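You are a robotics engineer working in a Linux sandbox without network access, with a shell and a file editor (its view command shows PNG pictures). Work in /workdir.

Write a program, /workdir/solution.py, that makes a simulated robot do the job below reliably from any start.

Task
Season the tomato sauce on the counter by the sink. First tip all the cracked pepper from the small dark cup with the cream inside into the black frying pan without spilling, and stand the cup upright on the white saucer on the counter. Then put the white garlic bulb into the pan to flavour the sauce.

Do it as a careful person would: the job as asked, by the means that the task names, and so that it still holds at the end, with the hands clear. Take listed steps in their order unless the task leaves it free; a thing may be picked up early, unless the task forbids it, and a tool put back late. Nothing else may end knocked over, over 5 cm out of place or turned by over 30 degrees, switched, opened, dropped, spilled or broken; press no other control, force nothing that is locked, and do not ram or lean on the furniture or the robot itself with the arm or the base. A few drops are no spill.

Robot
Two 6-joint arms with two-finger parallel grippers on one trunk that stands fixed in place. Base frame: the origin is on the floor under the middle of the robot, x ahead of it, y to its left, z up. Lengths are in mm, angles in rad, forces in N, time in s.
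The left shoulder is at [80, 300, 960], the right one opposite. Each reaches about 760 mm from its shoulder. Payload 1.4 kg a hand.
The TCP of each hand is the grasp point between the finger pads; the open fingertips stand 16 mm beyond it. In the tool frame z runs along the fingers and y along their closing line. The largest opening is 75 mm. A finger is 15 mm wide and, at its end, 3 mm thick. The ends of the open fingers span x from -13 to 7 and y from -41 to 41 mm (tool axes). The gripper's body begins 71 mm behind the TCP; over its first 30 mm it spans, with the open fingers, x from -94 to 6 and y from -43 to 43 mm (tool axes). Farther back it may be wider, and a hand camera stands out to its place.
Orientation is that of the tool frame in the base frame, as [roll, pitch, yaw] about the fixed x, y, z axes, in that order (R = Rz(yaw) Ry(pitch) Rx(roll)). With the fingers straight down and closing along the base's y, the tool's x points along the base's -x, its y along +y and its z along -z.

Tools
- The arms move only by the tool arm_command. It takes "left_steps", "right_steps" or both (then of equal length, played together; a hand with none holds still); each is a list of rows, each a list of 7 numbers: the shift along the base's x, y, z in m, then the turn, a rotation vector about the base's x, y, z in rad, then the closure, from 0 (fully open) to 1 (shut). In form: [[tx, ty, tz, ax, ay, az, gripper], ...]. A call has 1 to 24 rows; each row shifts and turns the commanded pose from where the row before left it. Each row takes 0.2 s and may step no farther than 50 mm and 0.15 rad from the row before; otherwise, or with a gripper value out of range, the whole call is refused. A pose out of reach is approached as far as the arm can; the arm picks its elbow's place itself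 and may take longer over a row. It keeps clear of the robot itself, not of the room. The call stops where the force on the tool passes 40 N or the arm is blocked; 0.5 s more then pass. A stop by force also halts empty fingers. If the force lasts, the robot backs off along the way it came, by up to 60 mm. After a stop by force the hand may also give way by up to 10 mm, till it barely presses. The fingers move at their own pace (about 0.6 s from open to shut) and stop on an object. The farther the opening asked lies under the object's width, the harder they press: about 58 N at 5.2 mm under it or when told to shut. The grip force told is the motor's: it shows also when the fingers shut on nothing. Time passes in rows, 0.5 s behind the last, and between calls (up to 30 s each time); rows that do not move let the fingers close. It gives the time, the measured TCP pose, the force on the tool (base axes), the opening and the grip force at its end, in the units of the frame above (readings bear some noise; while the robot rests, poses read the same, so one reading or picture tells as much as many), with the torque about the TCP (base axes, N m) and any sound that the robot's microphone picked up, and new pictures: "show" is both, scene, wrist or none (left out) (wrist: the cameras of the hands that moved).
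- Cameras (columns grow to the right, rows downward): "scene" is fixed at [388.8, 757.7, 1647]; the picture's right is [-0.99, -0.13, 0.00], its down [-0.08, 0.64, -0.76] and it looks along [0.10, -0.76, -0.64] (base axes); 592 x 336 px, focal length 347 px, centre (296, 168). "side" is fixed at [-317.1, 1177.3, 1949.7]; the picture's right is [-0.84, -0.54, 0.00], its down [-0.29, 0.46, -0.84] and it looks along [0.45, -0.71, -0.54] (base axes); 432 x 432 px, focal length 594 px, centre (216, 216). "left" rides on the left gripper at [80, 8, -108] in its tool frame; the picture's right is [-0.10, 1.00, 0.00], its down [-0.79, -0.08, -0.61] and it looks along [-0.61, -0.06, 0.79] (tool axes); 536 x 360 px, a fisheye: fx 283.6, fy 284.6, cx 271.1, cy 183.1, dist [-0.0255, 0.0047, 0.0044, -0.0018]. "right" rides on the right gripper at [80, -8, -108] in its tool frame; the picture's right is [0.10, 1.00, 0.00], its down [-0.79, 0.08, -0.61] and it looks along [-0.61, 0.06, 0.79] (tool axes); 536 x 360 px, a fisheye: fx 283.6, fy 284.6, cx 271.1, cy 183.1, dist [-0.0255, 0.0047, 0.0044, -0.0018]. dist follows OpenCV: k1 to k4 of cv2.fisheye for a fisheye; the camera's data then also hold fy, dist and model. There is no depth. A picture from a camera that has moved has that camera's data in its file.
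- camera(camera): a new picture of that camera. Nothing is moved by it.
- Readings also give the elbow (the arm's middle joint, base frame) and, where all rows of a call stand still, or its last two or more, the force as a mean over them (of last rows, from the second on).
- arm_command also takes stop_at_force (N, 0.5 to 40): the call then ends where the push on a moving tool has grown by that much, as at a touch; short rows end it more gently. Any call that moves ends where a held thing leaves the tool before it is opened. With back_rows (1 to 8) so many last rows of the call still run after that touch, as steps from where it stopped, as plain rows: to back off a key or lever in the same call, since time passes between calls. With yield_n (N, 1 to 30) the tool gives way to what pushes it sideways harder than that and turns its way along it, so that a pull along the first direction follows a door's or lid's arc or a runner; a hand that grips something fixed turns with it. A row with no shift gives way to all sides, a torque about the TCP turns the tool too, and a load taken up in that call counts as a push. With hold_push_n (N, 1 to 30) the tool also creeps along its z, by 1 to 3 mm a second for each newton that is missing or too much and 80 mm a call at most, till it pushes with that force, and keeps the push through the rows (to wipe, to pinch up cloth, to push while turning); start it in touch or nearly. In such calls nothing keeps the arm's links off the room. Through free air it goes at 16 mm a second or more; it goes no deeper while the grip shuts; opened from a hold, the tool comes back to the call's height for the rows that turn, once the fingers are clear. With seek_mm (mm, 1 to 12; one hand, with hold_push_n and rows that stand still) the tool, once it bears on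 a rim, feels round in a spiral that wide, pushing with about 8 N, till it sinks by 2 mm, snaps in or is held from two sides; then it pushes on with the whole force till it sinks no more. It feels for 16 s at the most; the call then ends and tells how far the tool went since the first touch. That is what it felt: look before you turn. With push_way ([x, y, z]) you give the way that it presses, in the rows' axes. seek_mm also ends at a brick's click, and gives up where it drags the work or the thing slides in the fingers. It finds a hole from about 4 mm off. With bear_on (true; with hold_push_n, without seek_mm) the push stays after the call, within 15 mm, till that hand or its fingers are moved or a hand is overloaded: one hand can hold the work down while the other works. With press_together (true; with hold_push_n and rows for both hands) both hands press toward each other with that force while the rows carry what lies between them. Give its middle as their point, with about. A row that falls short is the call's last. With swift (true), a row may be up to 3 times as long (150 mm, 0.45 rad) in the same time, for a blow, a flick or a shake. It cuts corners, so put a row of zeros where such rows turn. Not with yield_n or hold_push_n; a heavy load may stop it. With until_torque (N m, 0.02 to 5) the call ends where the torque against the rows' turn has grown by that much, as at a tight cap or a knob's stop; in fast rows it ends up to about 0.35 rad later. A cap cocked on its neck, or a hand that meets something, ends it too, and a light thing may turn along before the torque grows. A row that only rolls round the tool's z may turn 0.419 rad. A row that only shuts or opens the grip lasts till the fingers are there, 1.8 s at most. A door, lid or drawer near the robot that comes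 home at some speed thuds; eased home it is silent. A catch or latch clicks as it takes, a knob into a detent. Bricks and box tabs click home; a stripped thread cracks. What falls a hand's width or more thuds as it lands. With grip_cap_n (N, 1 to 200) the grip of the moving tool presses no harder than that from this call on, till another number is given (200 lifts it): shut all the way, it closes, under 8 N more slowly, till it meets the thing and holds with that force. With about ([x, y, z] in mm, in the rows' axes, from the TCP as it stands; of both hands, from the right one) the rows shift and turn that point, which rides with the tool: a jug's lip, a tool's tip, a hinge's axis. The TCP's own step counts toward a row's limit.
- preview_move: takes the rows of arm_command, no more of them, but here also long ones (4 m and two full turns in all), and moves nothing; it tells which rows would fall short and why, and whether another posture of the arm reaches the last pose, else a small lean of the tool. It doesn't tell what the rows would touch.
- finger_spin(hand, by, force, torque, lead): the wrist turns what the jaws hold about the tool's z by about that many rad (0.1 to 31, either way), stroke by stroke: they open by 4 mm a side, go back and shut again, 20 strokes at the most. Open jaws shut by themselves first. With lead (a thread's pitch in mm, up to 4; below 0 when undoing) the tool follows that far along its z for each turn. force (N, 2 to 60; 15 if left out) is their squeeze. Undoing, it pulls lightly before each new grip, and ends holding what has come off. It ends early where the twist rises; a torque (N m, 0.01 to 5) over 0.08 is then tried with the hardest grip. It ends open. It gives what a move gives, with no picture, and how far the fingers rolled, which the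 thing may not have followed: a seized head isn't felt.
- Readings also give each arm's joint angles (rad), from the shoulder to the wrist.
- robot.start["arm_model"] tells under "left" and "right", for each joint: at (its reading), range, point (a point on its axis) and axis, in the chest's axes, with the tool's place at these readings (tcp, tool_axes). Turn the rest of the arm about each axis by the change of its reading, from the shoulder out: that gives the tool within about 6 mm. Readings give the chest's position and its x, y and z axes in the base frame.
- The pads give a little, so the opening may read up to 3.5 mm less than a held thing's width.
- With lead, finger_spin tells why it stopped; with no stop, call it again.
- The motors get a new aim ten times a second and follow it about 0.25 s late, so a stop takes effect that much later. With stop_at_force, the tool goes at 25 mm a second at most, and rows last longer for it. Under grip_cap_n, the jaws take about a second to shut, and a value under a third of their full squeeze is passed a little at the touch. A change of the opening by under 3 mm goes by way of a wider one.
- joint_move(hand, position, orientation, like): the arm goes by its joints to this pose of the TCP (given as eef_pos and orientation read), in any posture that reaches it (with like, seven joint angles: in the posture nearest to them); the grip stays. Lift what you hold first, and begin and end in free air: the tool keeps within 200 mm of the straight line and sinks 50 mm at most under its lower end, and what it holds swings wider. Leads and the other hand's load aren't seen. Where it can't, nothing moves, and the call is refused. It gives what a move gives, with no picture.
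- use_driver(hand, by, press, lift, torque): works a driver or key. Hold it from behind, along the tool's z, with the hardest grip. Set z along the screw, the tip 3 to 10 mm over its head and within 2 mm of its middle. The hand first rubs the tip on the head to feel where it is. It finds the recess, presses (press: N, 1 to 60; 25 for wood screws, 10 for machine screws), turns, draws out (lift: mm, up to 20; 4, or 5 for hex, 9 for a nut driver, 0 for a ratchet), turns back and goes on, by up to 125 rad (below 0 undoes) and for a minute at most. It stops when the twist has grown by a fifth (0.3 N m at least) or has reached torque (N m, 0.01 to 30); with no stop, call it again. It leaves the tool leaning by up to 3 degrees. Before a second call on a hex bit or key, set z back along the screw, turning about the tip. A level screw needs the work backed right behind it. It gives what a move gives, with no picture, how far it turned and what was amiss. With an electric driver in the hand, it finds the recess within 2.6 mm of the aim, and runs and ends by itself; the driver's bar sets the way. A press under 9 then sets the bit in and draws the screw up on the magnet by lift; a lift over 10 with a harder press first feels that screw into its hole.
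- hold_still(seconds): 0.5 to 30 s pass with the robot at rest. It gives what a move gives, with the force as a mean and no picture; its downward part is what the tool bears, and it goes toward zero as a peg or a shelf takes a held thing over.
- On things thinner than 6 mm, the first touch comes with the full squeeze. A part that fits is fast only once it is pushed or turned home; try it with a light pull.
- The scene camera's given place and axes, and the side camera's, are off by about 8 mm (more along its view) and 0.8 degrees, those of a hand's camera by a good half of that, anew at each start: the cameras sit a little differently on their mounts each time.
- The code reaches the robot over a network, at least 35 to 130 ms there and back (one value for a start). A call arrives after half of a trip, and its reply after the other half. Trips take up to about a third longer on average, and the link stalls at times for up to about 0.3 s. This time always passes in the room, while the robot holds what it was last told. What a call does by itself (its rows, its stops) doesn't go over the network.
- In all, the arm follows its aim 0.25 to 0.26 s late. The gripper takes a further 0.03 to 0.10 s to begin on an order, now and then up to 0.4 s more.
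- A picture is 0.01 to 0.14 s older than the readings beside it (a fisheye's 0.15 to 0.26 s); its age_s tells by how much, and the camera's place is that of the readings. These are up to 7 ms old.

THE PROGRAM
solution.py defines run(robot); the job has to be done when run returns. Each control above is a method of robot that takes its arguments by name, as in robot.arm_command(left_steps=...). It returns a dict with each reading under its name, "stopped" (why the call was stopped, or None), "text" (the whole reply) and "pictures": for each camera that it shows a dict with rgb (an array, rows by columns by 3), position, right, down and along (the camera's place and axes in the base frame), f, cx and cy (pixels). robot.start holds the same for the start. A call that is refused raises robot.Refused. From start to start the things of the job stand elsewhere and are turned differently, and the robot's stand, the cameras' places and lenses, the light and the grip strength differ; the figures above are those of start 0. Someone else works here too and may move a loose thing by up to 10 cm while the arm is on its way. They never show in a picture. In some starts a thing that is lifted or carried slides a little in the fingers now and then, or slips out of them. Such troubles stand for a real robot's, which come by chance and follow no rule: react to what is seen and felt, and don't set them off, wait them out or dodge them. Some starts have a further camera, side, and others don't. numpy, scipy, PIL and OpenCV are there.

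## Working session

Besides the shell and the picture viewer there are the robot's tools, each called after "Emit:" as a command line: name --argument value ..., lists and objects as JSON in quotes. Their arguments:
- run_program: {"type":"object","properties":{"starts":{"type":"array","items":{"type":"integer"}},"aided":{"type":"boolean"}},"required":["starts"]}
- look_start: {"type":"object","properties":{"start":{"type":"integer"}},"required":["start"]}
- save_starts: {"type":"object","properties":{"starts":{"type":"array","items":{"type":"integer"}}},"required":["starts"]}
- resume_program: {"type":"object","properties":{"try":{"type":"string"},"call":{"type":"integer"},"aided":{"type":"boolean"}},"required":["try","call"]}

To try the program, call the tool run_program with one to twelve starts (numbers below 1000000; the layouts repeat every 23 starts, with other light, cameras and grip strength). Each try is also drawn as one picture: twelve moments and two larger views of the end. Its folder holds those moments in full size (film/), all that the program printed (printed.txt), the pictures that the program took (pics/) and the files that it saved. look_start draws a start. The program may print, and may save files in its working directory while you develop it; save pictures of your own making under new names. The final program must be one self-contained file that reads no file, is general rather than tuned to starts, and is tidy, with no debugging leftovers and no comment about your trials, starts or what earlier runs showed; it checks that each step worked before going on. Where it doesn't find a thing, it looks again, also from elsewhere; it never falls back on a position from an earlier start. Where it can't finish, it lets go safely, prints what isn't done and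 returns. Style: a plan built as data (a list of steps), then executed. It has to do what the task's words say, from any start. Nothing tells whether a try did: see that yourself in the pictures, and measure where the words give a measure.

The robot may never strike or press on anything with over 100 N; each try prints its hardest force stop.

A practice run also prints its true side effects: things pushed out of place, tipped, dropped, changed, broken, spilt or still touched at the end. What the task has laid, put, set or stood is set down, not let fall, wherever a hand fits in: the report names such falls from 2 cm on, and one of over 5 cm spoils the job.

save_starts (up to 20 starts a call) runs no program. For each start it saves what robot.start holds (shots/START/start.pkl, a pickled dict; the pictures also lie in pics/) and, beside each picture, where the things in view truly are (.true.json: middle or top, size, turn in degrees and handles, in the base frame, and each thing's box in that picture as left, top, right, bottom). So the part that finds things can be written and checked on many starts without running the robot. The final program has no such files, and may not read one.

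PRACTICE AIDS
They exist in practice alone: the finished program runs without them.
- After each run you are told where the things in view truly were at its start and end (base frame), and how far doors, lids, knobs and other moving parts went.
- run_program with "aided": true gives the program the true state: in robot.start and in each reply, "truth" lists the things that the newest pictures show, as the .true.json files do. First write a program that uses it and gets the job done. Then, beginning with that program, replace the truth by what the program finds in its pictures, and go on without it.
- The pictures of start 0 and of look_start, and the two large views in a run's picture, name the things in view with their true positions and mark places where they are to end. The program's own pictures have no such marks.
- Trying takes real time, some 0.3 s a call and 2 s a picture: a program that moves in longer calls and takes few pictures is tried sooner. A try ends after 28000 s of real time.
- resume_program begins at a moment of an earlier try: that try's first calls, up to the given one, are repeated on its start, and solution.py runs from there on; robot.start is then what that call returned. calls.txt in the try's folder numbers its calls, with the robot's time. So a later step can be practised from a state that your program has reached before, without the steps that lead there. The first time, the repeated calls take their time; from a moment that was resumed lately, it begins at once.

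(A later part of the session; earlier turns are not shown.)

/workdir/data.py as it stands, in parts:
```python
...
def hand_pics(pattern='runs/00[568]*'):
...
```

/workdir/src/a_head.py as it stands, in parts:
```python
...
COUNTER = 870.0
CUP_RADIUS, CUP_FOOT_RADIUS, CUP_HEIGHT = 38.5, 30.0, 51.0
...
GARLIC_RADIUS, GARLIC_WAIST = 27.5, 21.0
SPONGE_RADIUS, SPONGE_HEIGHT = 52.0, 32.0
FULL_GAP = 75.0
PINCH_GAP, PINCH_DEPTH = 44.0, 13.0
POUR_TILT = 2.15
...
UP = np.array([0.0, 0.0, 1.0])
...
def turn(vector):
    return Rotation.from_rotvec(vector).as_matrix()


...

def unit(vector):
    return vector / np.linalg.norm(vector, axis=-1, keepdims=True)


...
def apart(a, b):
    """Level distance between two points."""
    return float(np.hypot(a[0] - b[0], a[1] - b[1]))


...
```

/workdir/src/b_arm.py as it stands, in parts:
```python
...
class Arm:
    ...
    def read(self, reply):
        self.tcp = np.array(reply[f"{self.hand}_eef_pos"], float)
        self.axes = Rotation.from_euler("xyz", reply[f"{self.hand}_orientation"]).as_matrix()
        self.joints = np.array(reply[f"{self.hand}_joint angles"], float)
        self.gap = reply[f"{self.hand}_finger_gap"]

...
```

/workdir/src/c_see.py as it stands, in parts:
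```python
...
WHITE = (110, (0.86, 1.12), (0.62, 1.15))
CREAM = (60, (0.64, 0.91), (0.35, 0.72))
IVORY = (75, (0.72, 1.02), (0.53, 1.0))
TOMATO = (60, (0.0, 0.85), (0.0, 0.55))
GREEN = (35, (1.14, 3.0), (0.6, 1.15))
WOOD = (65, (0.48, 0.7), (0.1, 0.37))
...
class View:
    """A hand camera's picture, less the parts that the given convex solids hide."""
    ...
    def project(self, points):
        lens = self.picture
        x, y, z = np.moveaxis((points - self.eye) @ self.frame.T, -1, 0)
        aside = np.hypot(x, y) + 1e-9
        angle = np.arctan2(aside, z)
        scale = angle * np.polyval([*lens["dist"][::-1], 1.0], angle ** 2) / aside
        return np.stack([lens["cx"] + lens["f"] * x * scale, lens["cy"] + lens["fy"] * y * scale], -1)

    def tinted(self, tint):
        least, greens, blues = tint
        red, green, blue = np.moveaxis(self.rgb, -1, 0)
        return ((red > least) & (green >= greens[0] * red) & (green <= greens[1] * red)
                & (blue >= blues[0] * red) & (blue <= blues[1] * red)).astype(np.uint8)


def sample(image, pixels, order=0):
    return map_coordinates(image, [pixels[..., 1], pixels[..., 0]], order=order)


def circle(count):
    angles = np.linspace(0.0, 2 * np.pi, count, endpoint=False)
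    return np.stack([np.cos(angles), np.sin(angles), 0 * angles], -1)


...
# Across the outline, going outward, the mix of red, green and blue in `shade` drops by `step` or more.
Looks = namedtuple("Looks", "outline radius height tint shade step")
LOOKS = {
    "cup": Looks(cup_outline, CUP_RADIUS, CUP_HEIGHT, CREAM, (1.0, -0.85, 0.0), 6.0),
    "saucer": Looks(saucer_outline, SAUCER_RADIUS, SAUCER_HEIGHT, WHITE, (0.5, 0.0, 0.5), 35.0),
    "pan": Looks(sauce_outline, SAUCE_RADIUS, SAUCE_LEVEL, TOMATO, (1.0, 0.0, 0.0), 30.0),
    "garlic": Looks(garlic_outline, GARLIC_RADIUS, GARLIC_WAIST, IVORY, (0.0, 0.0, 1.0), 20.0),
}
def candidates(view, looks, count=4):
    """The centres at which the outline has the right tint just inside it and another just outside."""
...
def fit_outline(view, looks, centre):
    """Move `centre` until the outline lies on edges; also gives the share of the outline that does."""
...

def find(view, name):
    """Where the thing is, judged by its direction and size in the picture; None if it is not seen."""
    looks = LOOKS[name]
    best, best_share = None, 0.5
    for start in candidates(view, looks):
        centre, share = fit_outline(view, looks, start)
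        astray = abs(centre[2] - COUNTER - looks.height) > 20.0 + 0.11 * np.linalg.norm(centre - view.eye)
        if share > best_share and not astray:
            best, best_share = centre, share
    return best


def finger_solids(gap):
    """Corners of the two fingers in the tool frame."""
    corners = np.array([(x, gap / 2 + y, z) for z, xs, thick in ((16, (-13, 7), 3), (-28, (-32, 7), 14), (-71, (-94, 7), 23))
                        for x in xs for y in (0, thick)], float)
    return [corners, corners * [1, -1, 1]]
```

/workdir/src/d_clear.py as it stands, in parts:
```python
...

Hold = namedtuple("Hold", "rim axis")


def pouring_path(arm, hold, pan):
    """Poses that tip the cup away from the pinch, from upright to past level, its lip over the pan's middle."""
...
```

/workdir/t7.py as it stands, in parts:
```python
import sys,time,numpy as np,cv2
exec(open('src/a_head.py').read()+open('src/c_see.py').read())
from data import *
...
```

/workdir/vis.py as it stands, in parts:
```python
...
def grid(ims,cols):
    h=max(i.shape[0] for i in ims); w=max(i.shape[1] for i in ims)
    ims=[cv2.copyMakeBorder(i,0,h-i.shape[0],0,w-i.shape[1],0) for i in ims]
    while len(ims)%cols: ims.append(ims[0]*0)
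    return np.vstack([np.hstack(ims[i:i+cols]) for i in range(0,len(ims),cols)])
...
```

```bash
cd /workdir && python - <<'E'
s=open('src/c_see.py').read()
i=s.index('def find(view, name):'); j=s.index('def finger_solids')
new='''def find(view, name, possible):
    """Where the thing is, judged by its direction and size in the picture; None if it is not seen."""
    looks = LOOKS[name]
    best, best_share = None, 0.5
    for start in candidates(view, looks):
        centre, share = fit_outline(view, looks, start)
        distance = np.linalg.norm(centre - view.eye)
        on_counter = abs(centre[2] - COUNTER - looks.height) < 25.0 + 0.1 * distance
        if share > best_share and distance < looks.farthest and on_counter and possible(centre):
            best, best_share = centre, share
    return best


def find_sponge(view, rim):
    """The middle of the sponge's green top, in keeping with the cup's rim in the same view; None unless all shows."""
    pitch = 4.0
    xs, ys = np.meshgrid(*2 * [np.arange(-240.0, 240.0, pitch)])
    cells = rim + np.stack([xs, ys, np.full_like(xs, SPONGE_HEIGHT - CUP_HEIGHT)], -1)
    _, patches, stats, _ = cv2.connectedComponentsWithStats(sample(view.tinted(GREEN), view.project(cells)))
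    for index, area in enumerate(stats[:, cv2.CC_STAT_AREA] * pitch ** 2):
        patch = cells[patches == index]
        if area > 2400.0 and np.linalg.norm(patch - patch.mean(0), axis=1).max() < 1.4 * SPONGE_RADIUS:
            return patch.mean(0)
    return None


def find_wall(view, bulb):
    """The foot of the wooden wall to the right of the garlic; None if there is none near."""
    line = bulb + np.arange(0.0, 260.0, 4.0)[:, None] * [0.0, -1.0, 0.0] - GARLIC_WAIST * UP
    wooden = np.convolve(sample(view.tinted(WOOD), view.project(line)), np.ones(10), "valid") >= 9
    return line[wooden.argmax()] if wooden.any() else None


# The middle of the cup's rim and the direction of its axis, in the frame of the tool that pinches it.
Hold = namedtuple("Hold", "rim axis")


def find_hold(view, tcp, axes, guess):
    """How the cup sits in the fingers, from the line between its dark wall and cream lip; None if it is not there."""
    def changed(by):
        return Hold(guess.rim + by[..., :3], turn(by[..., 3:]) @ guess.axis)

    def merit(changes):
        hold = changed(changes)
        rim, axis = (tcp + hold.rim @ axes.T)[:, None], (hold.axis @ axes.T)[:, None]
        aside = unit(np.cross(axis, view.eye - rim))
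        ring = np.cos(angles) * np.cross(aside, axis) + np.sin(angles) * aside
        lip, wall = (view.project(rim + CUP_RADIUS * ring - depth * axis) for depth in (1.7, 3.3))
        beside = view.project(rim + (CUP_RADIUS + 3.0) * ring[:, -1:] + np.linspace(-4, 2, 4)[:, None] * axis)
        step = np.clip(sample(shade, lip, 1) - sample(shade, wall, 1), 0.0, 1.5)
        return (step * (0.5 + 0.5 * sample(cream, lip, 1))).mean(1) - 0.3 * sample(cream, beside, 1).max(1)

    shade = np.log(view.rgb[..., 0] + 10.0)
    cream = cv2.GaussianBlur(view.tinted(CREAM).astype(np.float32), (0, 0), 1.0)
    angles = np.linspace(-0.7, 1.35, 24)[:, None]
    spread = np.array([10.0, 3.0, 10.0, 0.1, 0.2, 0.1])
    noise = np.random.default_rng(0).normal(size=(6000, 6))
    changes = noise * spread
    for _ in range(6):
        best = changes[np.argsort(0.01 * ((changes / spread) ** 2).sum(1) - merit(changes))[:40]]
        changes = best.mean(0) + 1.3 * noise[:1000] @ np.linalg.cholesky(np.cov(best.T)).T
    return changed(best[0]) if merit(best[:1])[0] > 0.5 else None


def cup_solid(hold):
    """Points on the pinched cup in the tool frame."""
    ring = circle(16) @ turn_onto(UP, hold.axis).T
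    return np.r_[hold.rim + CUP_RADIUS * ring, hold.rim - CUP_HEIGHT * hold.axis + CUP_FOOT_RADIUS * ring]


'''
s=s[:i]+new+s[j:]
s=s.replace('"outline radius height tint shade step")','"outline radius height farthest tint shade step")')
s=s.replace('CUP_HEIGHT, CREAM','CUP_HEIGHT, 680.0, CREAM').replace('SAUCER_HEIGHT, WHITE','SAUCER_HEIGHT, 560.0, WHITE').replace('SAUCE_LEVEL, TOMATO','SAUCE_LEVEL, 680.0, TOMATO').replace('GARLIC_WAIST, IVORY','GARLIC_WAIST, 600.0, IVORY')
open('src/c_see.py','w').write(s)
s=open('src/d_clear.py').read().replace('Hold = namedtuple("Hold", "rim axis")\n\n\n',''); open('src/d_clear.py','w').write(s)
s=open('src/a_head.py').read()
s=s.replace('''def unit(vector):''','''def turn_onto(start, end):
    """The smallest turn that takes one unit vector to another."""
    axis = np.cross(start, end)
    size = np.linalg.norm(axis) + 1e-12
    return turn(axis / size * np.arctan2(size, start @ end))


def unit(vector):''').replace('44.0, 13.0','40.0, 16.0')
open('src/a_head.py','w').write(s)
E
cat > ev.py <<'E'
import sys,time,numpy as np,cv2
exec(open('src/a_head.py').read()+open('src/c_see.py').read())
from data import *
from vis import grid
np.set_printoptions(precision=0,suppress=True,linewidth=200)
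def view(d):
    solids=finger_solids(d['gap'])
    if d['cam']=='left' and d['gap']<20:
        h=find_hold(View(d['pic'],[]),d['tcp'],d['axes'],Hold(d['axes'].T@(13*UP)+[0,-34,0],d['axes'].T@UP))
        if h is None: print('nohold',d['id'],d['kind'])
        else: solids.append(cup_solid(h))
    return View(d['pic'],[d['tcp']+s@d['axes'].T for s in solids])
WANT={'surveyl0':'cup saucer','surveyr0':'garlic pan','pick_cupl0':'cup','pourl0':'pan','stand_cupl0':'saucer','stand_cupl1':'saucer','stand_cupl2':'cup saucer','stand_cupl3':'cup saucer','stand_cupl4':'cup saucer',
 'pick_garlicr0':'garlic pan','pick_garlicr1':'garlic','add_garlicr0':'pan','pick_garlicr5':'garlic pan','add_garlicr3':'garlic pan'}
if __name__=='__main__':
  R={}; M={}
  for d in hand_pics('runs/00[68]*'):
    if d['kind'] not in WANT: continue
    v=view(d)
    for name in (['cup','saucer','pan'] if d['cam']=='left' else ['garlic','pan']):
        c=find(v,name,lambda c:True); k=(d['kind'],name); want=name in WANT[d['kind']].split()
        if c is None:
            if want: M.setdefault(k,[]).append(d['id'][9:])
        elif apart(c,d['P'][name])>(60 if want else 130): print('FP',d['id'],k,c,c-d['P'][name],fit_outline(v,LOOKS[name],c)[1].round(2),np.linalg.norm(c-v.eye).round())
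        elif want:
            R.setdefault(k,[]).append(c-d['P'][name])
            if name=='cup' and d['kind'] in('surveyl0','pick_cupl0'):
                s=find_sponge(v,c); k=(d['kind'],'sponge')
                if s is None: M.setdefault(k,[]).append(d['id'][9:]+'@%.0f'%apart(d['P']['sponge'],c))
                else: R.setdefault(k,[]).append(s-c-d['P']['sponge']+d['P']['cup'])
            if name=='garlic' and d['kind'] in('surveyr0','pick_garlicr1'):
                s=find_wall(v,c); k=(d['kind'],'wall')
                if s is None: M.setdefault(k,[]).append(d['id'][9:])
                else: R.setdefault(k,[]).append((s-c-d['P']['sponge']+[0,690,0]+d['P']['garlic'])[1:2])
  for k,v in R.items(): v=np.array(v); print(k,len(v),v.mean(0),'sd',v.std(0),'max',abs(v).max(0))
  print(M)
E
python ev.py
```

```text
FP 006_start1:55 ('add_garlicr0', 'garlic') [604. 308. 881.] [  84.  367. -108.] 0.68 498.0
FP 006_start2:56 ('add_garlicr0', 'garlic') [483.  84. 935.] [-23. 202. -55.] 0.5 290.0
FP 006_start4:59 ('add_garlicr0', 'garlic') [550. 291. 906.] [ 13. 383. -77.] 0.73 472.0
FP 008_start10:6 ('pick_cupl0', 'pan') [ 516. -230.  812.] [  62. -130.  -72.] 0.73 569.0
FP 008_start5:24 ('stand_cupl0', 'cup') [769. 285. 875.] [ 335.  112. -178.] 0.56 506.0
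FP 008_start6:23 ('stand_cupl0', 'cup') [528. 297. 925.] [ 129.   34. -119.] 0.57 302.0
('surveyl0', 'cup') 16 [-17.   1.  -9.] sd [ 7.  9. 18.] max [30. 17. 36.]
('surveyl0', 'sponge') 13 [-9. -2. -0.] sd [16. 10.  0.] max [36. 16.  1.]
('surveyl0', 'saucer') 16 [ -8.   3. -12.] sd [ 8.  8. 13.] max [24. 17. 32.]
('surveyr0', 'garlic') 16 [2. 3. 6.] sd [7. 6. 9.] max [15. 11. 20.]
('surveyr0', 'wall') 16 [-1.] sd [4.] max [10.]
('surveyr0', 'pan') 15 [-7. -6. 14.] sd [ 8.  7. 11.] max [21. 19. 27.]
('pick_cupl0', 'cup') 16 [-4.  3. -6.] sd [6. 4. 8.] max [13. 13. 16.]
('pick_cupl0', 'sponge') 15 [-3.  0. -0.] sd [21.  3.  0.] max [31.  7.  1.]
('pourl0', 'pan') 16 [-5. 12. -1.] sd [ 8. 11.  7.] max [19. 32. 12.]
('stand_cupl0', 'saucer') 16 [-8.  7. -7.] sd [10. 11. 10.] max [26. 30. 23.]
('stand_cupl1', 'saucer') 16 [-4.  2. -7.] sd [10.  7.  6.] max [19. 13. 16.]
('stand_cupl2', 'cup') 15 [-3.  1. -4.] sd [5. 5. 8.] max [12. 14. 16.]
('stand_cupl2', 'saucer') 14 [-6.  1. -3.] sd [7. 7. 6.] max [22. 19. 16.]
('stand_cupl3', 'cup') 4 [-6.  3. -2.] sd [7. 7. 5.] max [16. 14.  9.]
('stand_cupl4', 'cup') 4 [-10.   5.  -8.] sd [ 5.  7. 11.] max [16. 13. 17.]
('stand_cupl4', 'saucer') 3 [-7.  3. -9.] sd [ 7.  8. 10.] max [17. 15. 19.]
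('pick_garlicr0', 'garlic') 4 [ 2.  3. 10.] sd [5. 3. 6.] max [ 8.  6. 19.]
('pick_garlicr0', 'pan') 4 [ 4. -4. 14.] sd [7. 5. 3.] max [11. 12. 18.]
('pick_garlicr1', 'garlic') 4 [ 1. -4.  3.] sd [5. 1. 2.] max [7. 5. 5.]
('add_garlicr0', 'pan') 4 [5. 7. 6.] sd [6. 3. 4.] max [12.  9.  9.]
('pick_garlicr5', 'garlic') 4 [-0.  5.  3.] sd [5. 2. 3.] max [8. 8. 7.]
('pick_garlicr5', 'pan') 4 [ 1.  1. 10.] sd [7. 9. 7.] max [10. 14. 22.]
('add_garlicr3', 'garlic') 4 [4. 3. 6.] sd [8. 3. 2.] max [15.  8.  8.]
('add_garlicr3', 'pan') 3 [ 1. -1. 10.] sd [8. 6. 4.] max [11.  8. 15.]
('pick_garlicr1', 'wall') 3 [-1.] sd [2.] max [4.]
('stand_cupl3', 'saucer') 1 [-5.  1.  1.] sd [0. 0. 0.] max [5. 1. 1.]
{('stand_cupl3', 'saucer'): ['1:40', '10:38', '2:41'], ('pick_garlicr1', 'wall'): ['1:46'], ('stand_cupl2', 'saucer'): ['10:36', '2:39'], ('stand_cupl4', 'saucer'): ['10:40'], ('surveyl0', 'sponge'): ['4:5@121', '4:5@122', '7:5@113'], ('add_garlicr3', 'pan'): ['4:94'], ('stand_cupl2', 'cup'): ['46:32'], ('surveyr0', 'pan'): ['6:6'], ('pick_cupl0', 'sponge'): ['7:8@89']}
```

```bash
cd /workdir && python - <<'E'
from ev import *
ims=[]
for d in hand_pics('runs/008_start[4756]'):
    if (d['kind'] in('surveyl0','pick_cupl0') and d['id'][9]!='6') or (d['kind']=='surveyr0' and d['id'][9] in '65'):
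        v=view(d); im=d['pic']['rgb'][...,::-1].copy(); im[v.tinted(GREEN)>0]=(255,0,255); cv2.putText(im,d['id'],(5,16),0,0.6,(0,255,255),2); ims.append(im[:260,40:500])
        print(d['id'],d['P']['cup'],d['T']['sponge'])
cv2.imwrite('v/a.png',grid(ims,4))
E
```

```text
008_start4:5 [724. 221. 920.] {'name': 'sponge', 'centre': [700.0, 330.0, 886.0], 'corners': [[749.0, 352.0, 873.0], [661.0, 367.0, 873.0], [651.0, 308.0, 887.0], [739.0, 293.0, 899.0]], 'top_z': 902.0}
008_start4:8 [724. 221. 920.] {'name': 'sponge', 'centre': [700.0, 330.0, 886.0], 'corners': [[749.0, 352.0, 873.0], [661.0, 367.0, 873.0], [651.0, 308.0, 887.0], [739.0, 293.0, 899.0]], 'top_z': 902.0}
008_start5:5 [660. 184. 920.] {'name': 'sponge', 'centre': [750.0, 280.0, 886.0], 'corners': [[799.0, 302.0, 873.0], [711.0, 317.0, 873.0], [701.0, 258.0, 887.0], [789.0, 243.0, 899.0]], 'top_z': 902.0}
008_start5:6 [660. 184. 920.] {'name': 'sponge', 'centre': [750.0, 280.0, 886.0], 'corners': [[799.0, 302.0, 873.0], [711.0, 317.0, 873.0], [701.0, 258.0, 887.0], [789.0, 243.0, 899.0]], 'top_z': 902.0}
008_start5:8 [660. 184. 920.] {'name': 'sponge', 'centre': [750.0, 280.0, 886.0], 'corners': [[799.0, 302.0, 873.0], [711.0, 317.0, 873.0], [701.0, 258.0, 887.0], [789.0, 243.0, 899.0]], 'top_z': 902.0}
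008_start6:6 [648. 233. 920.] {'name': 'sponge', 'centre': [700.0, 330.0, 886.0], 'corners': [[749.0, 352.0, 873.0], [661.0, 367.0, 873.0], [651.0, 308.0, 887.0], [739.0, 293.0, 899.0]], 'top_z': 902.0}
008_start7:5 [723. 229. 920.] {'name': 'sponge', 'centre': [700.0, 330.0, 886.0], 'corners': [[749.0, 352.0, 873.0], [661.0, 367.0, 873.0], [651.0, 308.0, 887.0], [739.0, 293.0, 899.0]], 'top_z': 902.0}
008_start7:8 [723. 229. 920.] {'name': 'sponge', 'centre': [700.0, 330.0, 886.0], 'corners': [[749.0, 352.0, 873.0], [661.0, 367.0, 873.0], [651.0, 308.0, 887.0], [739.0, 293.0, 899.0]], 'top_z': 902.0}
```

View /workdir/v/a.png

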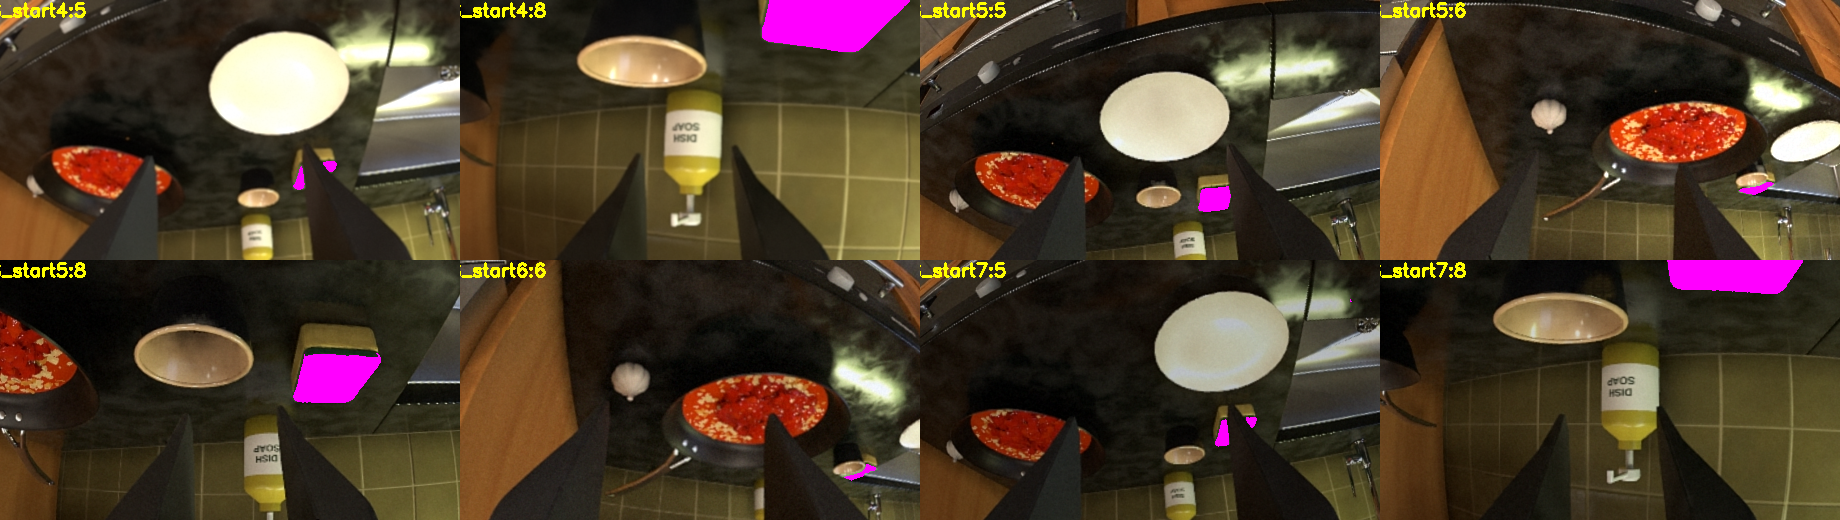

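```bash
cd /workdir && python - <<'E'
from ev import *
import pickle
H={}
for d in hand_pics('runs/00[68]*'):
    r=d['id'].split(':')[0]
    if d['kind']=='pick_cupl0': H[r]=(find(view(d),'cup',lambda c:True)-d['P']['cup'],d['P']['cup'])
    if d['kind']=='pourl0':
        log=pickle.load(open(f'runs/{r}/log.pkl','rb'))
        g=next(l for l in log[1:] if 'left_steps' in l['args'] and l['args']['left_steps'][0][6]==1)
        A=Rot.from_euler('xyz',g['left_orientation']).as_matrix(); f=unit(A[:,2]*[1,1,0])
        h=find_hold(View(d['pic'],[]),d['tcp'],d['axes'],Hold(A.T@(13*UP)+[0,-34,0],A.T@UP))
        seen=A@h.rim; told=H[r][1]-g['left_eef_pos']; e=seen-told
        print(r,'gap',d['gap'],'depth %.0f fwd %.0f'%(seen[2],seen@f),'| err with truth: z %.0f f %.0f'%(e[2],e@f),'| with fit: z %.0f f %.0f'%((e-H[r][0])[2],(e-H[r][0])@f), 'side %.0f'%((e-H[r][0])@np.cross(UP,f)))
E
```

```text
006_start1 gap 5.8 depth 1 fwd -0 | err with truth: z -7 f 3 | with fit: z 5 f 11 side -0
006_start10 gap 5.2 depth 4 fwd 2 | err with truth: z -9 f 3 | with fit: z 7 f 9 side -2
006_start2 gap 6.0 depth 3 fwd 4 | err with truth: z -7 f 6 | with fit: z 4 f 1 side -3
006_start4 gap 12.1 depth 22 fwd -8 | err with truth: z 7 f -7 | with fit: z 5 f 4 side -3
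008_start0 gap 5.5 depth 6 fwd 1 | err with truth: z -7 f 3 | with fit: z -4 f 12 side -4
008_start1 gap 5.8 depth 4 fwd -7 | err with truth: z -6 f -3 | with fit: z 6 f 5 side 3
008_start10 gap 5.2 depth 3 fwd -2 | err with truth: z -9 f -1 | with fit: z 6 f 5 side 1
008_start2 gap 6.1 depth 3 fwd 5 | err with truth: z -8 f 8 | with fit: z 2 f 5 side -4
008_start23 gap 6.4 depth 4 fwd 8 | err with truth: z -7 f 11 | with fit: z 3 f 6 side -0
008_start3 gap 7.0 depth 6 fwd 4 | err with truth: z -4 f 6 | with fit: z 2 f 8 side -1
008_start4 gap 12.4 depth 22 fwd -6 | err with truth: z 7 f -6 | with fit: z 5 f 5 side -4
008_start46 gap 5.9 depth 6 fwd -2 | err with truth: z -3 f 1 | with fit: z 1 f 12 side -3
008_start5 gap 10.1 depth 30 fwd 1 | err with truth: z 9 f 1 | with fit: z -4 f 8 side -2
008_start6 gap 5.7 depth -3 fwd 11 | err with truth: z -15 f 12 | with fit: z 1 f 5 side 0
008_start7 gap 13.7 depth 25 fwd -8 | err with truth: z 11 f -10 | with fit: z 5 f 7 side -7
008_start8 gap 6.5 depth 11 fwd 5 | err with truth: z -1 f 6 | with fit: z 1 f 6 side -2
```

```bash
cd /workdir && grep -n "def pour" -A22 solution.py | tail -26; python - <<'E'
import pickle
log=pickle.load(open('runs/004_start0/log.pkl','rb'))
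for l in log[1:]:
    if 'left the tool' in l.get('text','') or l.get('stopped'): print(l['stopped'],'|',l['text'][:300]); break
E
```

```text
410-        axis = arm.aim_axes @ self.hold.axis
411-        level = Rotation.align_vectors([UP], [axis])[0].as_matrix() @ arm.aim_axes
412-        heading = arm.heading_to(self.places["saucer"])
413-        axes = turn((heading - np.arctan2(level[1, 2], level[0, 2])) * UP) @ level
414-        view = at_height(self.places["saucer"], 170.0) - 70.0 * ahead(heading) - 40.0 * ahead(heading + np.pi / 2)
415-        arm.go(view, axes, rest=2)
416-        self.look(arm, "saucer")
417-        tcp = at_height(self.places["saucer"], SAUCER_WELL + CUP_HEIGHT) - axes @ self.hold.rim
418-        arm.go(tcp + 45.0 * UP, axes, pace=25.0, rest=1)
419-        self.look(arm, "saucer")
--
504:def pour(self):
505-    L=self.left; w=self.robot; pan=self.places['pan']
506-    s=min(K,key=lambda k:np.linalg.norm(np.array(K[k])-w.start['pictures']['scene']['position'])); DX,DY,RATE=V[s]; print('variant',s,V[s])
507-    path=[(t+SAG,a) for t,a in pouring_path(L,self.hold,pan+[DX,DY,0])]
508-    L.go(*path[0],pace=30.0,turn_pace=0.1,rest=1)
509-    w.camera(camera='left')
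510-    L.follow(path[1:9],pace=25.0,turn_pace=0.12)
511-    L.follow(path[9:13],pace=20.0,turn_pace=RATE,rest=3)
512-    w.camera(camera='left')
513-    L.follow(path[13:]+path[-2::-1],turn_pace=0.14,pace=45)
514-Job.pour=pour
515-def survey(self):
516-    self.to_lookout(self.left); self.to_lookout(self.right)
517-    self.look(self.left, "cup", "saucer", "sponge"); self.look(self.right, "pan", "garlic", "wall")
518-Job.survey=survey
stopped in row 8 (left hand): the held thing left the tool; the commanded pose is now the measured one | time_s: 24.2
left_eef_pos: [588.0, 93.2, 981.5]
left_orientation: [3.073, 0.778, 2.51]
left_ft_force: [-1.5, 0.1, 0.1]
left_torque: [0.02, 0.02, -0.04]
left_finger_gap: 0.0
left_grip_force: 43.6
left_joint angles: [0.351, 0.644, 0.0, 1.117, 0.607, 1.442, -0.201]
left_elbow: [228.0, 238.9, 1170.8]
ri
```

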